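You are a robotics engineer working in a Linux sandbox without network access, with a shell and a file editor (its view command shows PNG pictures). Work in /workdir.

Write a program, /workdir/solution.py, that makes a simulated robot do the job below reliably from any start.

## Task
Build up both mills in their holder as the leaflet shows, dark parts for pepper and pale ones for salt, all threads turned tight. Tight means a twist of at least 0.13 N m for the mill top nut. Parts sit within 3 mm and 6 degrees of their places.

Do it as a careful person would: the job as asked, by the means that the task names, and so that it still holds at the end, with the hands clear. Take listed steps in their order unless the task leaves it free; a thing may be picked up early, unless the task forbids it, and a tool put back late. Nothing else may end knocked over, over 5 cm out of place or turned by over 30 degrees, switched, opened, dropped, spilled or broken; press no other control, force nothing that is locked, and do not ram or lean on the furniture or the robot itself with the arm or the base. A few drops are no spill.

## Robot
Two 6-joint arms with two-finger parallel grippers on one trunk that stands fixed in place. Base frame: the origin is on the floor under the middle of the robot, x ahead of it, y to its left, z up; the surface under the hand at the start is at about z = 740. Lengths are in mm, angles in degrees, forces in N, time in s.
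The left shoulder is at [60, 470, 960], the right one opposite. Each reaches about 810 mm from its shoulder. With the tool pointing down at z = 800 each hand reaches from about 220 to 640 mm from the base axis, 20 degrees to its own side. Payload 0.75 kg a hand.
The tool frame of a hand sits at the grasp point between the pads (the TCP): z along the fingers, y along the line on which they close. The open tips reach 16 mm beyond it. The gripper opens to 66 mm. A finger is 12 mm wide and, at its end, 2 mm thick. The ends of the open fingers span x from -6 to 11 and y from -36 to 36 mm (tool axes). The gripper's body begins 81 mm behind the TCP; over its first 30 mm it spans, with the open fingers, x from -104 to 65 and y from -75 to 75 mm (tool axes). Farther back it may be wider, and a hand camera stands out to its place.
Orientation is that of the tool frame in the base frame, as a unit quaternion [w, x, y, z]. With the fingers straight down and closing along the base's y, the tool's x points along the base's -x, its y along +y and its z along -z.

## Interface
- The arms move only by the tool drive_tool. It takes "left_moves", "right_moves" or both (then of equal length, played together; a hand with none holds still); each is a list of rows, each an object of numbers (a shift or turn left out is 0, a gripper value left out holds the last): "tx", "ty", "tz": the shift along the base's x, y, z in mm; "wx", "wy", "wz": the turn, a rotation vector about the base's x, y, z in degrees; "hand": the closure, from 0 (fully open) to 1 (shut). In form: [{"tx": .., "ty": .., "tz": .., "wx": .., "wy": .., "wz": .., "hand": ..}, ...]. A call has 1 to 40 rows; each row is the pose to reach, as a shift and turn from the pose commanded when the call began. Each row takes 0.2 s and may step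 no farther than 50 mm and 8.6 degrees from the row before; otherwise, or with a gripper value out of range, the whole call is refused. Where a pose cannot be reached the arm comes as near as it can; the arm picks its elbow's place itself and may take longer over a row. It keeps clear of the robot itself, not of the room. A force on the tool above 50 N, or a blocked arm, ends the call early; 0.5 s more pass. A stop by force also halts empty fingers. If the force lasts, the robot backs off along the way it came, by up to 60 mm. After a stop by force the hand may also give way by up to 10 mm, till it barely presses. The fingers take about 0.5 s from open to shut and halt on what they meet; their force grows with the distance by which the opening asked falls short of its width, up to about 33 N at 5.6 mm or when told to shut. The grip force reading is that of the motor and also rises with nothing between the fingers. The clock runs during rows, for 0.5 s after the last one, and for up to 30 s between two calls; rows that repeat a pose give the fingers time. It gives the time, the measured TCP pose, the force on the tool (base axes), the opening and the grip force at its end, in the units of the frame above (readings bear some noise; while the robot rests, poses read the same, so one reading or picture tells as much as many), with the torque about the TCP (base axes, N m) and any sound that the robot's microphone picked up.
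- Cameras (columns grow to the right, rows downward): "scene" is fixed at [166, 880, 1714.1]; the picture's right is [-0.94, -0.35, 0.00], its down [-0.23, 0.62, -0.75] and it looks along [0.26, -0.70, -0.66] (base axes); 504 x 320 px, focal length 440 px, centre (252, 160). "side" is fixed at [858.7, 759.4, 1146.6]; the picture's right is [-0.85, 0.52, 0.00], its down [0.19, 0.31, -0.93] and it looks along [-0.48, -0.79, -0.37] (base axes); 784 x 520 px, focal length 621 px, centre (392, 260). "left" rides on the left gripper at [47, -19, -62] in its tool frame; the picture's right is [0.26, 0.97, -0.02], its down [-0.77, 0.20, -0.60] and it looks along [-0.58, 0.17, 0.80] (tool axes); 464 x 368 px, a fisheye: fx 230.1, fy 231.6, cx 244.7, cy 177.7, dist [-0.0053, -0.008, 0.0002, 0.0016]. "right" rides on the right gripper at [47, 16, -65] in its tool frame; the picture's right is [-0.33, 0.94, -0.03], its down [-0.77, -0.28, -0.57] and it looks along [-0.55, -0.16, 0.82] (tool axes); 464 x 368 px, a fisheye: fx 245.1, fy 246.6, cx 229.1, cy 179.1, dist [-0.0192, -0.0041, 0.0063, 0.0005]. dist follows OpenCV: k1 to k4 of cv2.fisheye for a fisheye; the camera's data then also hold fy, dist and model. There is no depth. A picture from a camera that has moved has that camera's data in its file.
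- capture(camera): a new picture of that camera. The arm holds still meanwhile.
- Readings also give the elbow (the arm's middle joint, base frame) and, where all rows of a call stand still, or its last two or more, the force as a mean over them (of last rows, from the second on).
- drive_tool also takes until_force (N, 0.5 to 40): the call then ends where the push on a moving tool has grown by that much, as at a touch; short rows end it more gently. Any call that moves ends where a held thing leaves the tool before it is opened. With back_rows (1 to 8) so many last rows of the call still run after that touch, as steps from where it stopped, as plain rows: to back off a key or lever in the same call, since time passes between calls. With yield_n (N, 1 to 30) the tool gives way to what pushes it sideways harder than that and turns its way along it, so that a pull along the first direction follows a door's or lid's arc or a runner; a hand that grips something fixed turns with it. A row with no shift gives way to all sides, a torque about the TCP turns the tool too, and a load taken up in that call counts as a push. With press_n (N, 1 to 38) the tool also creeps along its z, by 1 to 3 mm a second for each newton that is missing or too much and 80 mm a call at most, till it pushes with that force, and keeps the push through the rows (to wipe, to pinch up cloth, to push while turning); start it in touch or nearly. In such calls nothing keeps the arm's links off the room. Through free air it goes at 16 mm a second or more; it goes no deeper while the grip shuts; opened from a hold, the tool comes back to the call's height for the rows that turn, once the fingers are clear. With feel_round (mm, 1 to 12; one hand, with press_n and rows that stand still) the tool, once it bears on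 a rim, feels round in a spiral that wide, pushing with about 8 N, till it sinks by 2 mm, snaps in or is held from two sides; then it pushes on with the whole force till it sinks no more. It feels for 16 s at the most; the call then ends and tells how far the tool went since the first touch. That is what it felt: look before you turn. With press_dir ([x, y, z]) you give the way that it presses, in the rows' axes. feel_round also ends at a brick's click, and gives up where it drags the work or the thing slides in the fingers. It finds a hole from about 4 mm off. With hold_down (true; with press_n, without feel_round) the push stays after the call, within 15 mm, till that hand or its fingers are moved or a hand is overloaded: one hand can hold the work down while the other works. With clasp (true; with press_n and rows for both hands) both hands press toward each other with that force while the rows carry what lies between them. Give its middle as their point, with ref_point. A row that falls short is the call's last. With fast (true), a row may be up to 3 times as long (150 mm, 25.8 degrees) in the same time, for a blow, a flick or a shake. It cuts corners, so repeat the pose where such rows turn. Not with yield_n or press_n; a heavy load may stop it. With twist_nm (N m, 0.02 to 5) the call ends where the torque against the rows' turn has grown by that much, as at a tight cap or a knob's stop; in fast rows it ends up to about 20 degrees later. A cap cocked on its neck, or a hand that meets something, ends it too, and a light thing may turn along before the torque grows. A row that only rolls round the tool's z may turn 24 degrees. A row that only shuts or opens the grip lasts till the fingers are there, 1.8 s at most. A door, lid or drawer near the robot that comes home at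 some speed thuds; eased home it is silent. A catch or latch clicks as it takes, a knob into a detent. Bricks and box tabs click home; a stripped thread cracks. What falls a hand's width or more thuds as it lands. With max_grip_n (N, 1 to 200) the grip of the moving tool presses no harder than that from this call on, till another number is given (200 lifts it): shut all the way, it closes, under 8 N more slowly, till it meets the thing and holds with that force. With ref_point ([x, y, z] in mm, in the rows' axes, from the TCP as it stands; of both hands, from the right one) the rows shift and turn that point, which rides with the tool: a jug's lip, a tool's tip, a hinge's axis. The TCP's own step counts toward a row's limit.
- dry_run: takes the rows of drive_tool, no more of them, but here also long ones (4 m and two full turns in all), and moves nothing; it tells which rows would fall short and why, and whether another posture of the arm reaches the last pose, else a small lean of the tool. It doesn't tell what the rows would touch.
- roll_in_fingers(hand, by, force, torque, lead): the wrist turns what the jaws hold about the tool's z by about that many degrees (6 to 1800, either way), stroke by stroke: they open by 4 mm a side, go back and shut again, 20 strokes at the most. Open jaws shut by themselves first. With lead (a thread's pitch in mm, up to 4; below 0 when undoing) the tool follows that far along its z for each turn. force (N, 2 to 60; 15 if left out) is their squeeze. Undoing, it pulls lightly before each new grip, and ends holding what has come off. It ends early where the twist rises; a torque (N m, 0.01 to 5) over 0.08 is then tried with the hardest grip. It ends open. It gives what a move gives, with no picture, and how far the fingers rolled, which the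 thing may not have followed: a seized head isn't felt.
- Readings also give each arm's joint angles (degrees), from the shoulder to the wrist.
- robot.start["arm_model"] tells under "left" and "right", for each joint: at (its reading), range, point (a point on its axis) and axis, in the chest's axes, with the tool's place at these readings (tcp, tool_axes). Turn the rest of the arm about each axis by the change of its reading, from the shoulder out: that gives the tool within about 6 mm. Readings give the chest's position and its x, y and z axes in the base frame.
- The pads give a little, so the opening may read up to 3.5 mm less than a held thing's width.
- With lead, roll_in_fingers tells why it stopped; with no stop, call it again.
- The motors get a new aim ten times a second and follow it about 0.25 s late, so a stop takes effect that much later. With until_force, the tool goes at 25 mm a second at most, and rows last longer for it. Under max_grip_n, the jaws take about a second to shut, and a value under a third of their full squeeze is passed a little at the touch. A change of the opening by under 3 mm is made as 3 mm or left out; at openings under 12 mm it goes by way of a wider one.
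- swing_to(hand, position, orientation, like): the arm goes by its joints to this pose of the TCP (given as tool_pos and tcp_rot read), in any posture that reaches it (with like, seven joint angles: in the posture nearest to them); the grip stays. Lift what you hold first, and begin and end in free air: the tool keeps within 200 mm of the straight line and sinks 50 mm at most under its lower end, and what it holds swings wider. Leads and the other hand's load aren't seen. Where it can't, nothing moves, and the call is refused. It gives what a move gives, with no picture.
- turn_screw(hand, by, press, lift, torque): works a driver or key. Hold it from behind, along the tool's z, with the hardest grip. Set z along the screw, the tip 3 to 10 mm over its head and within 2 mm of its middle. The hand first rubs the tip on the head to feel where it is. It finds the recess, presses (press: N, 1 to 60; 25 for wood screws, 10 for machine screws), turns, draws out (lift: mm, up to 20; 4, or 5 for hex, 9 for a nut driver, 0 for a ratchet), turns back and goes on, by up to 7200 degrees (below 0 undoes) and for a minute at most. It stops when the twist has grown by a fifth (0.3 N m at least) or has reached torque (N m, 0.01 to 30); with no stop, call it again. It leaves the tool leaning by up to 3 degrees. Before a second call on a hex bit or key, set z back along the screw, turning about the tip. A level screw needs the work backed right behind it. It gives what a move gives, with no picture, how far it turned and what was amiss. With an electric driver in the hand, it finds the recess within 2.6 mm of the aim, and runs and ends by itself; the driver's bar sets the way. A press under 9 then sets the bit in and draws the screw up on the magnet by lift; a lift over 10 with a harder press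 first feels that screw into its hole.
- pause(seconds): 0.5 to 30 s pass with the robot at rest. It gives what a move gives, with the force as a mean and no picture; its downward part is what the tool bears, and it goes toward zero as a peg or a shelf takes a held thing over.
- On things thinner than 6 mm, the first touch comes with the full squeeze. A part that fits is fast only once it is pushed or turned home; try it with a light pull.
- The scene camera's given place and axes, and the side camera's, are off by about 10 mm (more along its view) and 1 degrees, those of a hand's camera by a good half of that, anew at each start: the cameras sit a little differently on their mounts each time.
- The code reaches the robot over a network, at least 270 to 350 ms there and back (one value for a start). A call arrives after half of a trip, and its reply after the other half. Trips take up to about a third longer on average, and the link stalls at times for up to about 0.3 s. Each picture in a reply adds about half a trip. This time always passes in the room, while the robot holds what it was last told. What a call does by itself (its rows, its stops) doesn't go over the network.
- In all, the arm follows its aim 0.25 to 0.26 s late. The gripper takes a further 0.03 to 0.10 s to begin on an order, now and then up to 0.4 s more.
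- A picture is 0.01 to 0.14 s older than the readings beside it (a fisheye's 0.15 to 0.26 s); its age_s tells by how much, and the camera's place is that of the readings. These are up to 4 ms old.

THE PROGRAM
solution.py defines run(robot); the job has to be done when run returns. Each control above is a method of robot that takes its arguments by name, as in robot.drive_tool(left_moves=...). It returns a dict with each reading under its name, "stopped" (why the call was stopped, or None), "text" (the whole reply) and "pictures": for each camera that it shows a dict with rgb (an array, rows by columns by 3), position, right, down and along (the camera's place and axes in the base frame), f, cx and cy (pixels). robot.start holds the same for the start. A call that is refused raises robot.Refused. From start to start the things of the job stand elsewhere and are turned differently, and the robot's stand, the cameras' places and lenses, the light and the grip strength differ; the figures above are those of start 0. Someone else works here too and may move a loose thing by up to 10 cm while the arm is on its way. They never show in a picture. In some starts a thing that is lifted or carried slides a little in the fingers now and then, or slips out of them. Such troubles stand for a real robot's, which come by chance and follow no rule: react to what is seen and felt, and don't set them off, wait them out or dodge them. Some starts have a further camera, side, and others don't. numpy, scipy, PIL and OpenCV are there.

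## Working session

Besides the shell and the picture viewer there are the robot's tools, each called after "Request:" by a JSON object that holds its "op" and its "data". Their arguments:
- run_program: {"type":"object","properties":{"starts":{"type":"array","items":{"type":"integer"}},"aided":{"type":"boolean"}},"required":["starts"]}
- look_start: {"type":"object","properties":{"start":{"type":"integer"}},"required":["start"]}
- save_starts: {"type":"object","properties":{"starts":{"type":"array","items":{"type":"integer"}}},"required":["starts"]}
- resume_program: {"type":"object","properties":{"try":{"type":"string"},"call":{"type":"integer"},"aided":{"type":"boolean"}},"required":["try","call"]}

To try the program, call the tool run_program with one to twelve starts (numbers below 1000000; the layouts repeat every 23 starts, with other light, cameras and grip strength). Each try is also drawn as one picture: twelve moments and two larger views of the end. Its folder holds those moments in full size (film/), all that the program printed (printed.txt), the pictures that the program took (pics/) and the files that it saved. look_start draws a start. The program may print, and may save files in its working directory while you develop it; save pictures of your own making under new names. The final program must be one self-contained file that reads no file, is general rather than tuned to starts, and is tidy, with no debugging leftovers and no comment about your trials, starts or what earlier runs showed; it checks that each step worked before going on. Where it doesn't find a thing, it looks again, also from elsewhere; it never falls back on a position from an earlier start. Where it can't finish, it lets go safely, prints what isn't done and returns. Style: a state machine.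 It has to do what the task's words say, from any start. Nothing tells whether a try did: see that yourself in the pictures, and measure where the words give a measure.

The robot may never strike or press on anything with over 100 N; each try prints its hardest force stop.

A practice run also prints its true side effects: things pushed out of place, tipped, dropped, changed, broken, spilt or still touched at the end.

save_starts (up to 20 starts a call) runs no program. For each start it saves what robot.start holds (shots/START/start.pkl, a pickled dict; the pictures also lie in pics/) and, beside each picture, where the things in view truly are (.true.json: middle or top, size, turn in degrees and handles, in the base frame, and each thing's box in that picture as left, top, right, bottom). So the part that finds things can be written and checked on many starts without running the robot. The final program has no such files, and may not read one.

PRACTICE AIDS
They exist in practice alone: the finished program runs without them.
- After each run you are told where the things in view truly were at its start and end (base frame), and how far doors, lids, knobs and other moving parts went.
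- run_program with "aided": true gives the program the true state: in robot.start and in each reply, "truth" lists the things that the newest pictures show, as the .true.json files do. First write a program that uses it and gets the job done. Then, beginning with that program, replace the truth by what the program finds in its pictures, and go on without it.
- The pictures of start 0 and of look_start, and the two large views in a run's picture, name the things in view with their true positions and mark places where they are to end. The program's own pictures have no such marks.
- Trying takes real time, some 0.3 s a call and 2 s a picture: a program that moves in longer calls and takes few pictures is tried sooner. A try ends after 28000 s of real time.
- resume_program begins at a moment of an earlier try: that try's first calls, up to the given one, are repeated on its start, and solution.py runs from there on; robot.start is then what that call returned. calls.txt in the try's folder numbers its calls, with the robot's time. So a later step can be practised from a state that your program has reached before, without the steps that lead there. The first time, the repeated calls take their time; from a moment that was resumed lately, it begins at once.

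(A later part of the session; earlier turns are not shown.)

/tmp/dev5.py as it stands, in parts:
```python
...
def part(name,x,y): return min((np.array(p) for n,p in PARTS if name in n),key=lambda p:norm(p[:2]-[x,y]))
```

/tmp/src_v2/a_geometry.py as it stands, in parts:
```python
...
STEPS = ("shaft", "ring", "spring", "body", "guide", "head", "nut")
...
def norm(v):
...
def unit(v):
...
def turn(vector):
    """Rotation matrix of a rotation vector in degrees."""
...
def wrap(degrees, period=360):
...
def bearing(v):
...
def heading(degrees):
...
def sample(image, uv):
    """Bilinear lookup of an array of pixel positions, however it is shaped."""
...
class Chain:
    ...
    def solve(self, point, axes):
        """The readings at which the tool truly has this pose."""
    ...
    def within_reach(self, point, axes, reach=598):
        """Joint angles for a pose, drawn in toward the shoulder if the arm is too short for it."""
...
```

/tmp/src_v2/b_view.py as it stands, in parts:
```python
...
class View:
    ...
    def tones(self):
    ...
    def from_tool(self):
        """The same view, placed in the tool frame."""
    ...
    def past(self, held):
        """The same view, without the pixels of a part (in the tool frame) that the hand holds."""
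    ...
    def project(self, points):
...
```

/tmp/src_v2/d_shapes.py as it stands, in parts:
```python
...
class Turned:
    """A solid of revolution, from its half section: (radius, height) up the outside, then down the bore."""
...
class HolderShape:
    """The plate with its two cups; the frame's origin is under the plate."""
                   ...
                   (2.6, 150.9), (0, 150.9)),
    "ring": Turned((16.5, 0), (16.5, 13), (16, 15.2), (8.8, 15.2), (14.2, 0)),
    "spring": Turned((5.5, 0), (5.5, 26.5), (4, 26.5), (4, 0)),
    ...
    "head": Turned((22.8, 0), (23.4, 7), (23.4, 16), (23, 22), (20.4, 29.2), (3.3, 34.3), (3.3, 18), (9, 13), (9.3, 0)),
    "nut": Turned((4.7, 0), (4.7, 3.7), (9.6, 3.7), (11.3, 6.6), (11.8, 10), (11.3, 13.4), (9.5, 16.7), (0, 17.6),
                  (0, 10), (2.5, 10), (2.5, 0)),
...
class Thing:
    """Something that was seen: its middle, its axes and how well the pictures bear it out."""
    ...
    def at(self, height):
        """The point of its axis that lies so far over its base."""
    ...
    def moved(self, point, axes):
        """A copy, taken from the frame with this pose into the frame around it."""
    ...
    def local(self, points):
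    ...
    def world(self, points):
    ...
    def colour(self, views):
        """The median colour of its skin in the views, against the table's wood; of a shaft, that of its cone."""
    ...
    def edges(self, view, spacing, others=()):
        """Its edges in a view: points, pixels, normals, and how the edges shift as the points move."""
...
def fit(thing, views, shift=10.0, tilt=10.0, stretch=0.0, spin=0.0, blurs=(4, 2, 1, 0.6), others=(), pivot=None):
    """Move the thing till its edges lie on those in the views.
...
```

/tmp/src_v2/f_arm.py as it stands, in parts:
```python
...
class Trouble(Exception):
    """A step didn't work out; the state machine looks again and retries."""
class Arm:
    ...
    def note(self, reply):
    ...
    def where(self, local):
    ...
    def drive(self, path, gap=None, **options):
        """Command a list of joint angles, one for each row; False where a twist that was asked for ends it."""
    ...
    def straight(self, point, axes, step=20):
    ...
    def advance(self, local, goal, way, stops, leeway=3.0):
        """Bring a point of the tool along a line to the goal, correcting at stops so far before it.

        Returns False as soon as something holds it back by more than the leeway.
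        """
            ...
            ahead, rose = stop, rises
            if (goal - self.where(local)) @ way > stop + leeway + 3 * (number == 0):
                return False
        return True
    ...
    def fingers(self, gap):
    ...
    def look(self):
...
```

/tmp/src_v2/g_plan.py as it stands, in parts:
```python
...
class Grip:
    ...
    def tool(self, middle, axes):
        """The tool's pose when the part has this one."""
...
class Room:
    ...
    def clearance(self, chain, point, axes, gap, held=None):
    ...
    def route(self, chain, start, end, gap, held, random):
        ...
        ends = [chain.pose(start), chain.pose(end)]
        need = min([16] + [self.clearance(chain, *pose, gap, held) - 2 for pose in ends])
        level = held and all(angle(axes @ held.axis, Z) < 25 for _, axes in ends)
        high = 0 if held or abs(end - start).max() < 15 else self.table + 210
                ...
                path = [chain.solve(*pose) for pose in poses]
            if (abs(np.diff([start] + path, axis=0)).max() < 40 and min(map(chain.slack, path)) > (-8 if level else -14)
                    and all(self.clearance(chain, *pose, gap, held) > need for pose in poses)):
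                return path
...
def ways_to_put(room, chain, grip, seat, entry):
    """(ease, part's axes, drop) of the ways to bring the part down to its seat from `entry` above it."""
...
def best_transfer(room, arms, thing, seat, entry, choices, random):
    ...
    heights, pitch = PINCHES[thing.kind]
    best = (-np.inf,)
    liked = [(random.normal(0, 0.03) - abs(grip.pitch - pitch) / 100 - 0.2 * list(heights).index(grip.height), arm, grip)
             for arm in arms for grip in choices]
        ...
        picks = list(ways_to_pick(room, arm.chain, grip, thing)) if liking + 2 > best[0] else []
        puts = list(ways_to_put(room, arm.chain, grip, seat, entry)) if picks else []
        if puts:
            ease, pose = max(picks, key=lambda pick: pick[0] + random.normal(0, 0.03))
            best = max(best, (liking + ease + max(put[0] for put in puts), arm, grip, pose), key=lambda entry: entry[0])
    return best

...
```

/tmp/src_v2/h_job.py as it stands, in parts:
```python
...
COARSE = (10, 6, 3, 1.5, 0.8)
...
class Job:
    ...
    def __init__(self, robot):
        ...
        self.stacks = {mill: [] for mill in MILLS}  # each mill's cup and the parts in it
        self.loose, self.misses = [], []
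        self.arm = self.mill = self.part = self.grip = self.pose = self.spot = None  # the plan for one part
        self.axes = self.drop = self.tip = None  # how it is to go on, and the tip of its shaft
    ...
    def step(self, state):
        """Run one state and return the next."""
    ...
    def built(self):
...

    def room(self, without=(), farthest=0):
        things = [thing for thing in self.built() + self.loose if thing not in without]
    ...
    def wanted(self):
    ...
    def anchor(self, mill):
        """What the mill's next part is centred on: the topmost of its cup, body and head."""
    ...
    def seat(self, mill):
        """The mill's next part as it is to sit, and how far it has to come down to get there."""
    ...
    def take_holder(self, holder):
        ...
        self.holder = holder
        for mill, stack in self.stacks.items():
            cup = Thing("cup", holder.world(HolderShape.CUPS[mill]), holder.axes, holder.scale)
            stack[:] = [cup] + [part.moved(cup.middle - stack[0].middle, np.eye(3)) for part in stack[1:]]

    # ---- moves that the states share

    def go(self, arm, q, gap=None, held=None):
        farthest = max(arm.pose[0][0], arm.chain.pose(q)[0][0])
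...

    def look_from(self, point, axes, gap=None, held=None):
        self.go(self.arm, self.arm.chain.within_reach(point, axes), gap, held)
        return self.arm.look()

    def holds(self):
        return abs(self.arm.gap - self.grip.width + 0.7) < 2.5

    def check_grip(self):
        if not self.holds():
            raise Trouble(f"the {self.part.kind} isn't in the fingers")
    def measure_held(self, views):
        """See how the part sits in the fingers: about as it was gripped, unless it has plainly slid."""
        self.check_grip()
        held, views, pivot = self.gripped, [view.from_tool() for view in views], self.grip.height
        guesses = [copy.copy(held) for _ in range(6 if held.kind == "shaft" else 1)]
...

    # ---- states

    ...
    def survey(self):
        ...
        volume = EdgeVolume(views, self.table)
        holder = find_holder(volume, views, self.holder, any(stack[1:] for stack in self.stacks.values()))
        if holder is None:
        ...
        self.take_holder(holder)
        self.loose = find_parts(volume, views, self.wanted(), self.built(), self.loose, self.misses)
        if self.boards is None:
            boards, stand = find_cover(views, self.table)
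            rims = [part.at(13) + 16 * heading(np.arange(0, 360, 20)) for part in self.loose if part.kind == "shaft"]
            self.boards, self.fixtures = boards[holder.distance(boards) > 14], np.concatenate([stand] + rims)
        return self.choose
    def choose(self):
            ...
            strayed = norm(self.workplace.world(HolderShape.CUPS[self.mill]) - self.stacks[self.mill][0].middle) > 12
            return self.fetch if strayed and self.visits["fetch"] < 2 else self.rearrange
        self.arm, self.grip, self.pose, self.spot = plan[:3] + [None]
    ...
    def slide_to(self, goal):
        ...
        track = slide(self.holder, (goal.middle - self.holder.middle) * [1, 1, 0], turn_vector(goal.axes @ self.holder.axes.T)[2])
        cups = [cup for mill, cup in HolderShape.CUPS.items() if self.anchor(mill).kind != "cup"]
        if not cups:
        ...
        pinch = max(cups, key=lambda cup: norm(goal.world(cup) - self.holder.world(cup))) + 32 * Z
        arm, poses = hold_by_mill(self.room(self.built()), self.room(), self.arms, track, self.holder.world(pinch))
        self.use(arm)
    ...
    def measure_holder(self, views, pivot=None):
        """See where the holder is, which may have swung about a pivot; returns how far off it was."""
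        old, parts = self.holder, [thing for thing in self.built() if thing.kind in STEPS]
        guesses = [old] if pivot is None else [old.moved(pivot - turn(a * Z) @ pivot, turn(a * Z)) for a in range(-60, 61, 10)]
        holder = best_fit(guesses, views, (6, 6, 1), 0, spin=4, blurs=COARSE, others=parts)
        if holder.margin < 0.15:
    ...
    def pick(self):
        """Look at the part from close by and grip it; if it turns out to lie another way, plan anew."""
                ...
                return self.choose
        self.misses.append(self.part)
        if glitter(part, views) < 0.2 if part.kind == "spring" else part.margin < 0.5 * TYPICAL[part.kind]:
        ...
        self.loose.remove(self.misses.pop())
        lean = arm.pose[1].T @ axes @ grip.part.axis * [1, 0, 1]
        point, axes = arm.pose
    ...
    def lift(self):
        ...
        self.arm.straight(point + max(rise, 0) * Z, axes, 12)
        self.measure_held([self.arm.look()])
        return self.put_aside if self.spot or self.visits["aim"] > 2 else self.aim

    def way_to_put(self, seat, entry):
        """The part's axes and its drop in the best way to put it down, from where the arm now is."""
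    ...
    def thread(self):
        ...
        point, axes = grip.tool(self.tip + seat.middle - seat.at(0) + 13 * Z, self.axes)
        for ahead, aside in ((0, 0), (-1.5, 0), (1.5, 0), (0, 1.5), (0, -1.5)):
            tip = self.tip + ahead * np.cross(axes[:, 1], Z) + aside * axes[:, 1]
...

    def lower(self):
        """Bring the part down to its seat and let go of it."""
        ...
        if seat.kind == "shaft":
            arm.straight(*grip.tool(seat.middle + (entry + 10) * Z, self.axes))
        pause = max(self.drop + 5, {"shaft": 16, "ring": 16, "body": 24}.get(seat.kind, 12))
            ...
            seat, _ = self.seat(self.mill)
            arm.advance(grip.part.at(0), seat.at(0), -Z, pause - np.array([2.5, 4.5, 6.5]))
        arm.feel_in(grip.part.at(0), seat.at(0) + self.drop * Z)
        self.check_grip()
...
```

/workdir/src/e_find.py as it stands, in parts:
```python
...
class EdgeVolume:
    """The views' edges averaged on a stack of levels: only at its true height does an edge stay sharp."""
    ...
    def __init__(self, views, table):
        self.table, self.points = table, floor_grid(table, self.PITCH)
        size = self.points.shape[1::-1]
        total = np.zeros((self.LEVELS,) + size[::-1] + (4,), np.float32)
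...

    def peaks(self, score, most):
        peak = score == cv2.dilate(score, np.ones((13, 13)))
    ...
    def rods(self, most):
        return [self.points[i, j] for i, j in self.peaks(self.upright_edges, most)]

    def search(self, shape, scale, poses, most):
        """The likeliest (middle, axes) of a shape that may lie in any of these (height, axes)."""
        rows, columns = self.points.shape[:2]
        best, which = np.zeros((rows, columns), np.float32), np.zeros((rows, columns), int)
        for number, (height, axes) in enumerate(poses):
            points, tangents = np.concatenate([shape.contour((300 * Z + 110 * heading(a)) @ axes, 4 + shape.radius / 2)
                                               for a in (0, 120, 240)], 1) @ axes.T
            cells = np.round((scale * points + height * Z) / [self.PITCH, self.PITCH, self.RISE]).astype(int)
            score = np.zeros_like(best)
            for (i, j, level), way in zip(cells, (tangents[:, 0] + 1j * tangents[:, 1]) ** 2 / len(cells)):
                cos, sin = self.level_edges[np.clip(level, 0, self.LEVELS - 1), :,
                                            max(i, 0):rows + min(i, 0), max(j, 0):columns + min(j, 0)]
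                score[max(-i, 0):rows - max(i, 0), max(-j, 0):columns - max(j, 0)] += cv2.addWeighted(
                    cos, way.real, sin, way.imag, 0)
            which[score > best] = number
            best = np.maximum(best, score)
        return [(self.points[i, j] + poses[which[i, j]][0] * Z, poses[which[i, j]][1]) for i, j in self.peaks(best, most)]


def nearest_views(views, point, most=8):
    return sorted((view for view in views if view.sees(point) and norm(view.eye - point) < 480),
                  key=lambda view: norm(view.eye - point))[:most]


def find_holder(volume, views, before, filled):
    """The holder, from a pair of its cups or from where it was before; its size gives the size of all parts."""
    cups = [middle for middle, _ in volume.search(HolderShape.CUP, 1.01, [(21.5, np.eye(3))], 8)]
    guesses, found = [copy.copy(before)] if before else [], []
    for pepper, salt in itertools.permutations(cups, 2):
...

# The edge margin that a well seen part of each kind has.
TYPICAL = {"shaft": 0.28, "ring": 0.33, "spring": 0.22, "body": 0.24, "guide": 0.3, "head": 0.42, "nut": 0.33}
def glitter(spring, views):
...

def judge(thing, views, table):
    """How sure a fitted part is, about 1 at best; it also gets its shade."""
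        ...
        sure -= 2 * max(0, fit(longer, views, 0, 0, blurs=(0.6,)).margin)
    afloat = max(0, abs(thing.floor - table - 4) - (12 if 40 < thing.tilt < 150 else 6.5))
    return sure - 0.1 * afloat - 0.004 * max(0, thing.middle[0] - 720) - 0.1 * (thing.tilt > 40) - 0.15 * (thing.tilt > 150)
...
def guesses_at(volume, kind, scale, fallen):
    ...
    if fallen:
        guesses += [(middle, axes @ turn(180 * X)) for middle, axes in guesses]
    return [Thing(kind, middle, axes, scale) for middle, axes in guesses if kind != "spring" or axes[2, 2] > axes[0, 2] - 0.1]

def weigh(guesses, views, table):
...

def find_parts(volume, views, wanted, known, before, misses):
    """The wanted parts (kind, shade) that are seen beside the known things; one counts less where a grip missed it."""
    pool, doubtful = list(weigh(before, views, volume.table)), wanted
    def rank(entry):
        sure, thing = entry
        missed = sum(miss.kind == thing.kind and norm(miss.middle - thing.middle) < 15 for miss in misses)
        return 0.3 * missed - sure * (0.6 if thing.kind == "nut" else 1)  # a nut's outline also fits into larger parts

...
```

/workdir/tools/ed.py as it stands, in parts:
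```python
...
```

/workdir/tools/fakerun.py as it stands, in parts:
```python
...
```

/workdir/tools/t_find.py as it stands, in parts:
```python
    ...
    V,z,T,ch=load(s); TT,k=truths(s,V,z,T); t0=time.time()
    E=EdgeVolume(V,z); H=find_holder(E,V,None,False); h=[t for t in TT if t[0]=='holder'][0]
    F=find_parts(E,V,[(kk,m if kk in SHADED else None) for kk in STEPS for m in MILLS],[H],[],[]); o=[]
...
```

View /workdir/view/a.png

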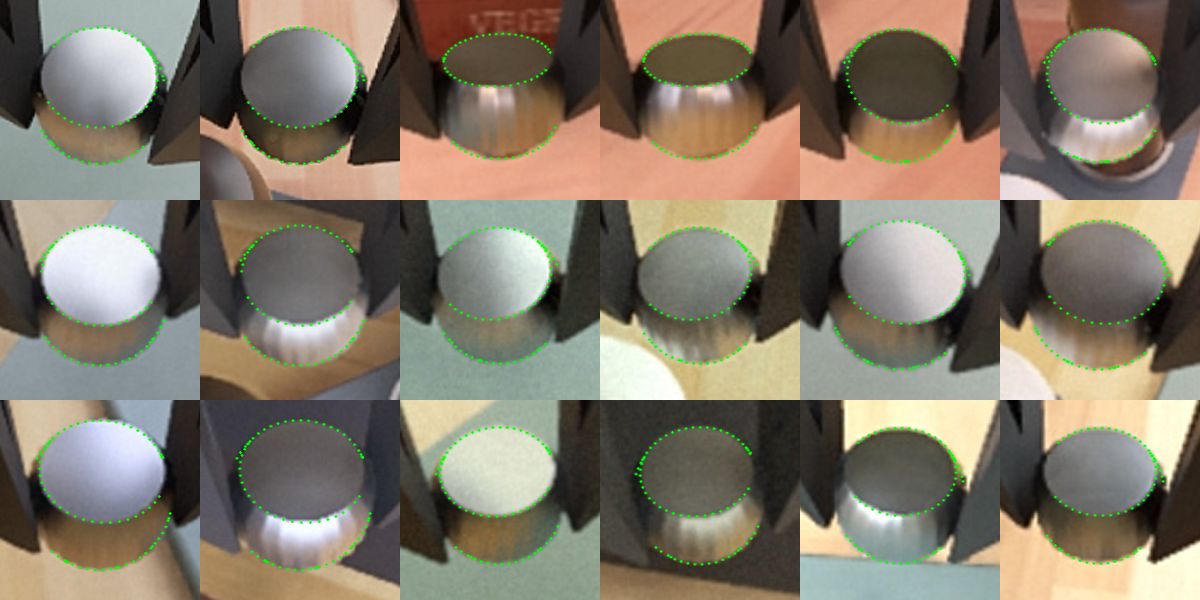

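```bash
cd /workdir/tools && python3 - <<'E'
from ed import *
sub('d_shapes.py','    "nut": Turned(','}\nDRUMS','''    "nut": Turned((4.7, 0), (4.7, 2.9), (10.1, 2.9), (11.3, 5.8), (11.9, 8.8), (11.8, 11.7), (11, 14.7), (9.6, 17.6),
                  (0, 17.6), (0, 10), (2.5, 10), (2.5, 0)),
''')
rep('d_shapes.py','''    "ring": Turned(''','''    "cone": Turned((0, 0), (9.8, 0), (9.8, 6.8), (12.2, 6.8), (5.8, 20.6), (0, 20.6)),
    "ring": Turned(''')
sub('e_find.py','        size = self.points.shape[1::-1]','    def peaks(self','''        rows, columns = self.points.shape[:2]
        maps = [self.flat_edges(view) for view in views]
        self.edges = np.zeros((self.LEVELS, 3, rows, columns), np.int8)
        for level in range(self.LEVELS):
            total = np.zeros((rows, columns, 4), np.int16)
            for view, layers in zip(views, maps):
                k = 1 - level * self.RISE / (view.eye[2] - table)
                x, y, _ = (view.eye - self.points[0, 0]) / self.PITCH - k * (len(layers) // 2)
                if k > 0.3:
                    total += cv2.warpAffine(layers, np.array([[k, 0, y], [0, k, x]]), (columns, rows))
            self.edges[level] = np.moveaxis(total[..., :3] / (total[..., 3:] + 1000) * 127, -1, 0).round()

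    def flat_edges(self, view):
        """A view laid flat on the table, in thousandths: its edges' directions, its upright edges and its weight."""
        high = view.eye[2] - self.table
        size = (2 * int(1.4 * high / self.PITCH) + 1,) * 2
        rays = np.dstack([*np.indices(size) - size[0] // 2, np.full(size, -high / self.PITCH)])
        uv = view.project(view.eye + rays)
        flat = sample(view.tones(), uv)
        slope = cv2.Scharr(flat, -1, 0, 1, scale=1 / 32) + 1j * cv2.Scharr(flat, -1, 1, 0, scale=1 / 32)
        edge = -(slope ** 2).mean(2) / ((abs(slope) ** 2).mean(2) + 25)
        upright = (edge * np.exp(-2j * np.radians(bearing(rays)))).real
        weight = sample(view.clear, uv) * np.clip(-5 * unit(rays)[..., 2] - 2.9, 0, 1)
        return np.int16(np.dstack([edge.real, edge.imag, upright, np.ones(size)]) * weight[..., None] * 1000)

''')
rep('e_find.py','''        return [self.points[i, j] for i, j in self.peaks(self.upright_edges, most)]''','''        upright = cv2.GaussianBlur(np.sort(self.edges[12:, 2], 0)[:20].mean(0), (0, 0), 1.2)
        return [self.points[i, j] for i, j in self.peaks(upright, most)]''')
sub('e_find.py','                cos, sin = self.level_edges','            which[score','''                cos, sin = self.edges[np.clip(level, 0, self.LEVELS - 1), :2,
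                                      max(i, 0):rows + min(i, 0), max(j, 0):columns + min(j, 0)]
                score[max(-i, 0):rows - max(i, 0), max(-j, 0):columns - max(j, 0)] += cv2.addWeighted(
                    cos, way.real, sin, way.imag, 0, dtype=cv2.CV_32F)
''')
sub('e_find.py','def find_holder(','# The edge margin that','''def find_holder(volume, views, before, parts):
    """The holder with these parts in it, from a pair of its cups or from where it was; it gives the size of all."""
    cups = [middle for middle, _ in volume.search(HolderShape.CUP, 1.01, [(21.5, np.eye(3))], 8)]
    guesses, found = [copy.copy(before)] if before else [], []
    for pepper, salt in itertools.permutations(cups, 2):
        scale, axes = norm(salt - pepper) / 104.6, turn(bearing(salt - pepper) * Z)
        if 0.9 < scale < 1.12 and (not parts or axes[:, 0] @ before.axes[:, 0] > 0):
            guesses.append(Thing("holder", (pepper + salt) / 2 - axes @ [0, 5.5, 21.5], axes, before.scale if before else scale))
    for holder in guesses:
        near = nearest_views(views, holder.middle, 14)
        others = [part.moved(holder.world(before.local(part.middle)) - part.middle, np.eye(3)) for part in parts]
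        if near:
            found.append(fit(holder, near, 3, 0, stretch=0 if before else 0.02, spin=2, others=others))
    return max((holder for holder in found if holder.margin > 0.13), key=lambda holder: holder.margin, default=None)


''')
rep('e_find.py','''def judge(thing, views, table):''','''def cone_margin(shaft, views):
    """How well a shaft's cone shows; any long straight edge would pass for the rod of one that lies."""
    return fit(Thing("cone", shaft.at(10.3), shaft.axes, shaft.scale), views, (1, 1, 3), 0, blurs=(3, 1.5, 0.8)).margin


def judge(thing, views, table):''')
rep('e_find.py','''    afloat = max(''','''    if thing.kind == "shaft" and thing.tilt > 40:
        sure = min(sure, cone_margin(thing, views) / 0.3)
    afloat = max(''')
rep('e_find.py','''def find_parts(volume, views, wanted, known, before, misses):
    """The wanted parts (kind, shade) that are seen beside the known things; one counts less where a grip missed it."""''',
'''def find_parts(volume, views, wanted, known, before, decoys):
    """The wanted parts (kind, shade) that are seen beside the known things; one counts less at a decoy (kind, place)."""''')
rep('e_find.py','''        missed = sum(miss.kind == thing.kind and norm(miss.middle - thing.middle) < 15 for miss in misses)
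        return 0.3 * missed -''','''        doubts = sum(kind == thing.kind and norm(place - thing.middle) < 15 for kind, place in decoys)
        return 0.3 * doubts -''')
rep('f_arm.py','''            if (goal - self.where(local)) @ way > stop + leeway + 3 * (number == 0):
                return False''','''            error = goal - stop * way - self.where(local)
            if max(error @ way, norm(np.cross(error, way)) - 3) > leeway + 3 * (number == 0):
                return False''')
rep('f_arm.py','holds it back by more than the leeway','holds it back, or aside, by more than the leeway')
sub('g_plan.py','        need = min([16]','        level = held','''        tight = [(pose[0], self.clearance(chain, *pose, gap, held) - 2) for pose in ends]
''')
rep('g_plan.py','''            if (abs(np.diff([start] + path''','''            needs = [min([16] + [free + 0.15 * max(0, 1 - 2 * size) * norm(point - at) for at, free in tight]) for point, _ in poses]
            if (abs(np.diff([start] + path''')
rep('g_plan.py','''> need for pose in poses)):''','''> need for pose, need in zip(poses, needs))):''')
rep('g_plan.py','''        if puts:
            ease, pose = max(picks, key=lambda pick: pick[0] + random.normal(0, 0.03))
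            best = max(best, (liking + ease + max(put[0] for put in puts), arm, grip, pose), key=lambda entry: entry[0])
''','''        if picks and any(ways_to_put(room, arm.chain, grip, seat, entry)):
            ease, pose = max(picks, key=lambda pick: pick[0] + random.normal(0, 0.03))
            ease += np.mean([max((way[0] for way in ways_to_put(room, arm.chain, grip, seat, entry)), default=0) for seat in seats])
            best = max(best, (liking + ease, arm, grip, pose), key=lambda entry: entry[0])
''')
rep('g_plan.py','''        puts = list(ways_to_put(room, arm.chain, grip, seat, entry)) if picks else []
''','')
rep('g_plan.py','''    best = (-np.inf,)
''','''    best, seats = (-np.inf,), [seat]
    if seat.kind == "shaft":  # how its six-sided foot is turned shows only once it is held
        seats += [Thing("shaft", seat.middle, seat.axes @ turn(a * Z), seat.scale) for a in (-20, -8, 8, 20, 30)]
''')
h='h_job.py'
rep(h,'''        self.loose, self.misses = [], []
''','''        self.loose, self.decoys = [], []  # parts on the table; (kind, place) of what may be mistaken for one
''')
sub(h,'    def look_from(','    def holds(self)','''    def look_from(self, point, axes, gap=None, held=None):
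        """A view from this tool pose, or from as much higher as the hand needs to be clear."""
        arm, room = self.arm, self.room(farthest=point[0])
        postures = [arm.chain.within_reach(point + rise * Z, axes) for rise in range(0, 100, 10)]
        clear = max(postures, key=lambda q: min(5, room.clearance(arm.chain, *arm.chain.pose(q), gap or arm.gap, held)))
        self.go(arm, clear, gap, held)
        return arm.look()

''')
sub(h,'        held, views, pivot = self.gripped','    # ---- states','''        held, views = self.gripped, [view.from_tool() for view in views]
        pivot, shaft = held.local(12 * Z)[2] + held.shape.height / 2, held.kind == "shaft"
        guesses = [copy.copy(held) for _ in range(6 if shaft else 1)]
        for number, guess in enumerate(guesses):
            guess.axes = held.axes @ turn(wrap(10 * number, 60) * Z)
        held = best_fit(guesses, views, (0.6, 0.6, 1), 1, spin=4, blurs=(5, 3, 2, 1.4, 1), pivot=pivot)
        guesses = [held] + [guess.moved(-down * held.axis, np.eye(3)) for guess in guesses[::2]
                            for down in range(8, 60 if shaft else 9, 10) if held.margin < 0.25]
        slid = best_fit(guesses, views, 4, 8, spin=8, blurs=(14, 9, 5, 3, 2, 1.4, 1), pivot=pivot)
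        if slid.margin > max(0.22, held.margin + 0.1, 1.35 * held.margin):
            held = self.gripped = slid
        self.grip.part = held

''')
rep(h,'''self.holder, any(stack[1:] for stack in self.stacks.values()))''','''self.holder, self.fitted())''')
rep(h,'''    def room(self,''','''    def fitted(self):
        return [part for stack in self.stacks.values() for part in stack[1:]]

    def room(self,''')
rep(h,'''        self.loose = find_parts(volume, views, self.wanted(), self.built(), self.loose, self.misses)
''','''        for mill, stack in self.stacks.items():
            top = [part for part in stack if part.kind in ("shaft", "body", "head")][-1:]
            if top and fit(copy.copy(top[0]), nearest_views(views, top[0].middle), 2, 2).margin < 0.07:
                print(f"the {mill} mill has come apart")
                del stack[1:]
        self.loose = find_parts(volume, views, self.wanted(), self.built(), self.loose, self.decoys)
''')
rep(h,'''            rims = [part.at(13) + 16 * heading(np.arange(0, 360, 20)) for part in self.loose if part.kind == "shaft"]
''','''            sockets = [part.at(13) for part in self.loose if part.kind == "shaft"]
            rims = [socket + 16 * heading(np.arange(0, 360, 20)) for socket in sockets]
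            self.decoys += itertools.product(("ring", "head", "nut"), sockets)
''')
rep(h,'''            return self.fetch if strayed and self.visits["fetch"] < 2 else self.rearrange''','''            return self.fetch if kind == "nut" and strayed and self.visits["fetch"] < 2 else self.rearrange''')
sub(h,'        cups = [cup for mill, cup in HolderShape.CUPS.items() if','        arm, poses = hold_by_mill','''        pinch = max(HolderShape.CUPS.values(), key=lambda cup: norm(goal.world(cup) - self.holder.world(cup))) + 32 * Z
''')
rep(h,'''        old, parts = self.holder, [thing for thing in self.built() if thing.kind in STEPS]
''','''        old = self.holder
''')
rep(h,'blurs=COARSE, others=parts)','blurs=COARSE, others=self.fitted())')
sub(h,'        self.misses.append(self.part)','        lean = arm.pose[1].T','''        self.decoys.append((part.kind, self.part.middle))
        margin = cone_margin(part, views) if part.kind == "shaft" and part.tilt > 40 else part.margin
        if glitter(part, views) < 0.2 if part.kind == "spring" else margin < 0.5 * TYPICAL[part.kind]:
            raise Trouble(f"the {part.kind} isn't where it was")
        pinch, self.release = grip.part.at(grip.height), grip.open
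        arm.advance(pinch, part.at(grip.height), axes[:, 2], (24, 14, 7, 3, 0), 5)
        arm.fingers(0)
        self.release = max(grip.width, arm.gap) + 9
        self.check_grip()
        self.decoys.pop()
        self.loose.remove(self.part)
''')
rep(h,'''        self.measure_held([self.arm.look()])
        return self.put_aside if''','''        self.measure_held([self.arm.look()])
        if rise > 20 and self.grip.part.moved(*self.arm.pose).floor < self.table + 20:
            return self.lift
        return self.put_aside if''')
sub(h,'        for ahead, aside in ((0, 0), (-1.5, 0)','    def lower(self)','''        self.go(arm, arm.chain.within_reach(point, axes, 604), held=grip.part)
        for ahead, aside in ((0, 0), (-1.5, 0), (1.5, 0), (0, 1.5), (0, -1.5)):
            tip = self.tip + ahead * np.cross(axes[:, 1], Z) + aside * axes[:, 1]
            if seat.kind == "nut":
                held, self.gripped = self.gripped, None  # lifting a nut that has caught would lift the mill
                arm.advance(grip.part.at(0), tip, -Z, range(10, -9, -2))
                if self.nut_has_caught():
                    return self.screw
                self.gripped = held
            else:
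                arm.advance(grip.part.at(0), tip, -Z, range(10, -9, -2))
                if (tip - arm.where(grip.part.at(0)))[2] > 4.3:
                    return self.lower
            arm.straight(point, axes)
        return self.lift

    def nut_has_caught(self):
        """Whether the mill's head follows the nut when that is eased up and swayed a little."""
        arm, nut, head = self.arm, self.grip.part, self.anchor(self.mill)
        pressing, seen = arm.command, []
        arm.advance(nut.middle, arm.where(nut.middle) + 2.5 * Z, Z, (1.5, 0.5, 0))
        eased = arm.command
        for sway in (-0.5, 0.5):
            arm.drive([eased + sway * np.eye(6)[0]] * 2)
            view, place = arm.look().past(nut), arm.where(nut.middle)
            along = head.moved((place - head.middle) * [0.8, 0.8, 0], np.eye(3))
            seen.append((place, best_fit([head, along], [view], (2, 2, 0), 0, blurs=COARSE[1:]).middle))
        arm.drive([eased, eased, pressing])
        swayed, followed = np.diff(seen, axis=0)[0]
        return followed @ swayed > 0.35 * swayed @ swayed

''')
rep(h,'''            arm.straight(*grip.tool(seat.middle + (entry + 10) * Z, self.axes))''','''            self.go(arm, arm.chain.solve(*grip.tool(seat.middle + (entry + 10) * Z, self.axes)), held=grip.part)''')
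rep(h,'''            arm.advance(grip.part.at(0), seat.at(0), -Z, pause - np.array([2.5, 4.5, 6.5]))
''','''            if not arm.advance(grip.part.at(0), seat.at(0), -Z, pause - np.array([2.5, 4.5, 6.5]), 5):
                return self.lift
''')
E
sed -i 's/find_holder(E,V,None,False)/find_holder(E,V,None,[])/' t_find.py; echo 'import resource; print("peak MB",resource.getrusage(0).ru_maxrss//1000)' >> t_find.py
export OMP_NUM_THREADS=1; (python3 t_find.py 8 17 0 1 10 13 > /tmp/f1 &  python3 t_find.py 2 3 5 7 16 19 >/tmp/f2;  wait); cat /tmp/f1 /tmp/f2; grep -h -A8 ' lower [67]$' ../runs/03*/dev.txt | grep adv | awk 'NF==12' | head -12
```

```text
8 14 H [ 0.4 -0.8  1. ] -0.5 -0.004 0.26 t 39 
      body salt 1.44 [-0.6  0.  -0.8] tilt 90/90 axis -14 salt mill body -104.0 
      nut None 0.40 [ 0.2 -3.1 -1.8] tilt 36/83 axis 108 mill top nut -17.0
17 14 H [-0.4 -0.2  0.1] 0.1 -0.001 0.29 t 23 
      nut None 0.51 [110.5  -3.7 -75. ] tilt 115/0 axis 174 salt grinder shaft -146.0
0 14 H [ 0.2  0.9 -0.2] -0.2 0.0 0.32 t 15
1 14 H [-0.2  0.   0.1] -0.0 0.002 0.39 t 14
10 14 H [-0.6  0.1 -1.3] 0.1 0.011 0.23 t 31 
      body salt 1.82 [-0.5 -0.4  0.2] tilt 91/90 axis -81 salt mill body -171.0 
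      spring None 0.91 [-1.7 -0.8  1.7] tilt 0/0 axis -91 mill spring -95.0
13 14 H [-0.8  1.2 -0.9] -0.7 0.007 0.28 t 26 
      body salt 1.48 [ 0.1 -0.9 -3.3] tilt 71/71 axis -4 salt mill body 86.0 
      shaft pepper 1.05 [-1.2  0.1  3.4] tilt 0/0 axis -155 pepper grinder shaft -160.0 
      spring None 0.80 [-0.4 -0.6 -2.4] tilt 0/0 axis -141 mill spring 59.0
peak MB 354
2 14 H [0.6 0.6 0.5] -0.4 -0.004 0.35 t 20
3 14 H [ 0.4 -1.2 -0.3] -0.6 0.004 0.35 t 16
5 14 H [-0.8 -0.7 -0.4] -0.5 0.004 0.35 t 16
7 14 H [ 0.  -0.7  0.5] -0.4 -0.002 0.35 t 32 
      body salt 1.55 [-0.1  0.6 -0.1] tilt 90/90 axis 138 salt mill body 49.0
16 14 H [-0.   0.1  1.2] -0.3 0.003 0.32 t 17
19 14 H [-0.3  0.5 -0.8] -0.0 0.003 0.32 t 16 
      guide None 0.90 [ -0.1  -0.1 -10.6] tilt 180/0 axis -76 shaft guide 163.0 
      ring salt 0.77 [ 1.1  0.4 -0.9] tilt 0/14 axis 13 salt grinder ring -29.0
peak MB 366
   adv 398 True (1.3 0.6 19.5) (0.9 0.8 18.4) (0.2 0.4 18.3)
   adv 456 True (-2.2 -1.8 19.5) (-1.2 -2.8 17.8) (2.1 0.7 17.0)
   adv 378 True (-0.8 -0.6 20.4) (-0.4 -0.5 19.4) (-0.4 -0.2 17.5)
   adv 433 True (0.8 0.7 19.3) (0.3 0.3 19.0) (-0.2 0.1 16.8)
   adv 478 True (-0.6 0.1 20.1) (-1.1 -1.4 16.7) (-0.5 0.9 16.2)
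   adv 545 True (0.5 0.6 21.5) (0.7 0.1 19.2) (1.0 -0.7 18.3)
   adv 378 True (-2.9 5.3 15.6) (-1.9 3.7 15.6) (-1.1 2.9 15.4)
   adv 451 True (0.6 -1.6 21.4) (0.5 -1.7 18.7) (0.9 -0.0 17.6)
```

```bash
cd /workdir/tools && python3 - <<'E'
from ed import *
rep('e_find.py','''        guesses += [(middle, axes @ turn(180 * X)) for middle, axes in guesses]
''','''        standing = [(np.r_[middle[:2], volume.table + base + scale * shape.height / 2], np.eye(3))
                    for middle, _ in guesses[:6] for base in (0, 7.7)]
        guesses += [(middle, axes @ turn(180 * X)) for middle, axes in guesses] + standing
''')
E
export OMP_NUM_THREADS=1; (python3 t_find.py 19; time python3 fakerun.py; python3 t_plan.py 9 6 0 1) > /tmp/f1 2>&1 &
./py <<'E'
for t,n in(('031_start6',602),('031_start9',231),('031_start6',865)):
    job,st=job_at(t,n,-1); real=lib.fit
    def spy(th,views,*a,**k):
        r=real(th,views,*a,**k)
        if a==(2,2) or th.kind=='holder': print('  ',r.kind,r.middle,round(r.margin,2),len(views))
        return r
    lib.fit=spy; print(st.__name__,job.step(st).__name__); lib.fit=real
    print(*[f'{p.kind}{(p.shade or "")[:1]}({p.middle[0]:.0f},{p.middle[1]:.0f})'+f'L{p.tilt:.0f}'*int(p.tilt>15)+f':{p.sure:.2f}' for p in job.loose],'holder %.2f'%job.holder.margin)
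job,st=job_at('031_start9',150,-1); job.arm.note(job.robot.C[151][3]); v=view_at(job,152); t0=time.time(); job.measure_held([v]); p=job.grip.part; print(p.margin,p.local(12*Z),true_of(v,p.moved(*job.arm.pose)),time.time()-t0)
E
wait; cat /tmp/f1
```

```text
   holder [328.5  -1.5 747. ] 0.26 12
   holder [328.6  -1.5 747.1] 0.26 12
   head [285.  -30.9 885. ] 0.3 3
   body [365.4  38.2 818.2] 0.14 8
survey choose
heads(575,258):0.92 nut(490,182):1.20 nut(462,-202):0.81 holder 0.26
   holder [349.2  -4.3 748.6] 0.26 12
   holder [349.2  -4.3 748.6] 0.25 11
   holder [ 498.3 -253.9  749.2] 0.02 13
   holder [ 573.9 -264.5  748.6] 0.02 11
   shaft [399.5 -22.  838.5] 0.02 8
the pepper mill has come apart
survey choose
bodyp(367,368):1.60 headp(467,227):1.47 ringp(478,386):1.32 bodys(556,-379):1.27 guide(449,311):1.15 guide(457,-219):1.06 heads(530,-296):1.04 spring(624,-300):1.03 rings(667,-376):0.96 spring(418,189):0.82 shaftp(559,46)L93:0.79 nut(412,-247):1.23 nut(424,115):0.89 holder 0.26
   holder [323.6  -3.6 749.2] 0.01 12
   holder [298.6  29.8 746.7] 0.29 11
   holder [369.2 -84.1 745.8] 0.02 11
   holder [370.3 -91.  747.4] 0.03 11
   head [250.3  16.9 887.7] 0.03 3
the pepper mill has come apart
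   head [347.1  52.1 886.9] 0.22 7
survey choose
bodyp(363,-65)L90:1.24 spring(785,-432)L28:0.82 nut(490,182):1.23 nut(724,134)L110:0.76 ringp(615,-146):0.39 holder 0.29
0.3712025805958623 [ 5.4 -3.2  5. ] true-fit [2.  2.3 1. ] tilt 2 dyaw -25 0.3880791664123535
19 14 H [-0.3  0.5 -0.8] -0.0 0.003 0.32 t 21 
      guide None 0.90 [ -0.1  -0.1 -10.6] tilt 180/0 axis -76 shaft guide 163.0 
      ring salt 0.77 [ 1.1  0.4 -0.9] tilt 0/14 axis 13 salt grinder ring -29.0
peak MB 340
choose tow choose pick lift aim lower check choose pick lift aim lower check . . . . . . . . . . choose pick lift aim thread lift aim thread lift aim thread lift put_aside choose pick lift aim thread lift aim thread lift aim thread lift put_aside choose pick lift aim thread lift aim thread lift aim thread lift put_aside choose pick lift aim thread lift aim thread lift aim thread lift put_aside choose pick lift aim thread lift aim thread lift aim thread lift put_aside choose pick lift aim thread lift aim thread lift aim thread lift put_aside choose pick lift aim thread lift aim thread 2848

real	0m29.532s
user	0m28.566s
sys	0m0.513s
9 7 tow[320.  -1.] sh42 sh30 ri30 ri30 sp30 sp30 bo10 bo20 gu30 gu20 he10 he10 nu0 nu0
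6 7 tow[322. -10.] sh42 sh30 ri30 ri30 sp30 sp30 bo10 bo20 gu20 gu20 he10 he10 nu0 nu0
0 7 tow[311. -17.] sh42 sh48 ri20 ri20 sp30 sp30 bo10 bo20 gu30 gu20 he10 he10 nu0 nu0
1 6 tow[321. -24.] sh42 sh36 ri30 ri30 sp30 sp30 bo10 bo10 gu20 gu20 he10 he10 nu0 nu-30>A0 nu0
```

```bash
cd /workdir/tools && ./py <<'E'
V,z,T,ch=load(19); TT,k=truths(19,V,z,T); E=EdgeVolume(V,z)
for fallen in(False,True):
    G=[g for g in guesses_at(E,'guide',k,fallen) if norm(g.middle-[472,-236,750])<25]
    for g,(s,t) in zip(G,weigh(G,V,z)): print(fallen,g.middle,round(g.tilt),t.middle,round(t.tilt),round(t.margin,2),round(s,2),t.colour(nearest_views(V,g.middle)).round(2).tolist())
E
```

```text
False [ 472.5 -237.   751.1] 0 [ 472.1 -236.8  750.7] 0 0.33 1.09 [-0.45, 0.31, 0.04]
True [ 472.5 -235.5  743.1] 180 [ 472.2 -236.6  739.9] 180 0.37 0.9 [-0.43, 0.2, 0.02]
True [ 472.5 -235.5  743.1] 0 [ 472.1 -236.8  750.7] 0 0.33 1.09 [-0.45, 0.31, 0.04]
True [ 472.5 -235.5  743.1] 0 [ 472.1 -236.8  750.7] 0 0.33 1.09 [-0.45, 0.31, 0.04]
True [ 472.5 -235.5  750.8] 0 [ 472.1 -236.8  750.7] 0 0.33 1.09 [-0.45, 0.31, 0.04]
```

```bash
cd /workdir/tools && python3 - <<'E'
from ed import *
sub('e_find.py','        standing = [(np.r_','    return [Thing(kind, middle, axes, scale) for middle','''        guesses += [(middle, axes @ turn(180 * X)) for middle, axes in guesses]
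''')
E
./py <<'E'
V,z,T,ch=load(19); TT,k=truths(19,V,z,T)
F=[Thing(*f[:4]) for f in pickle.load(open('/workdir/data/found19.pkl','rb'))]
print([(f.kind,f.middle,round(f.tilt)) for f in F if f.kind=='guide'])
g=[t for t in TT if t[0]=='guide'][0]; th=Thing('guide',g[2],np.eye(3),k)
grid([crop(v,th,150,r=22,draw=False) for v in nearest_views(V,g[2])],8)
E
```

```text
[('guide', array([ 472. , -236.8,  750.7]), 0), ('guide', array([ 472.2, -236.6,  739.8]), 180)]
```

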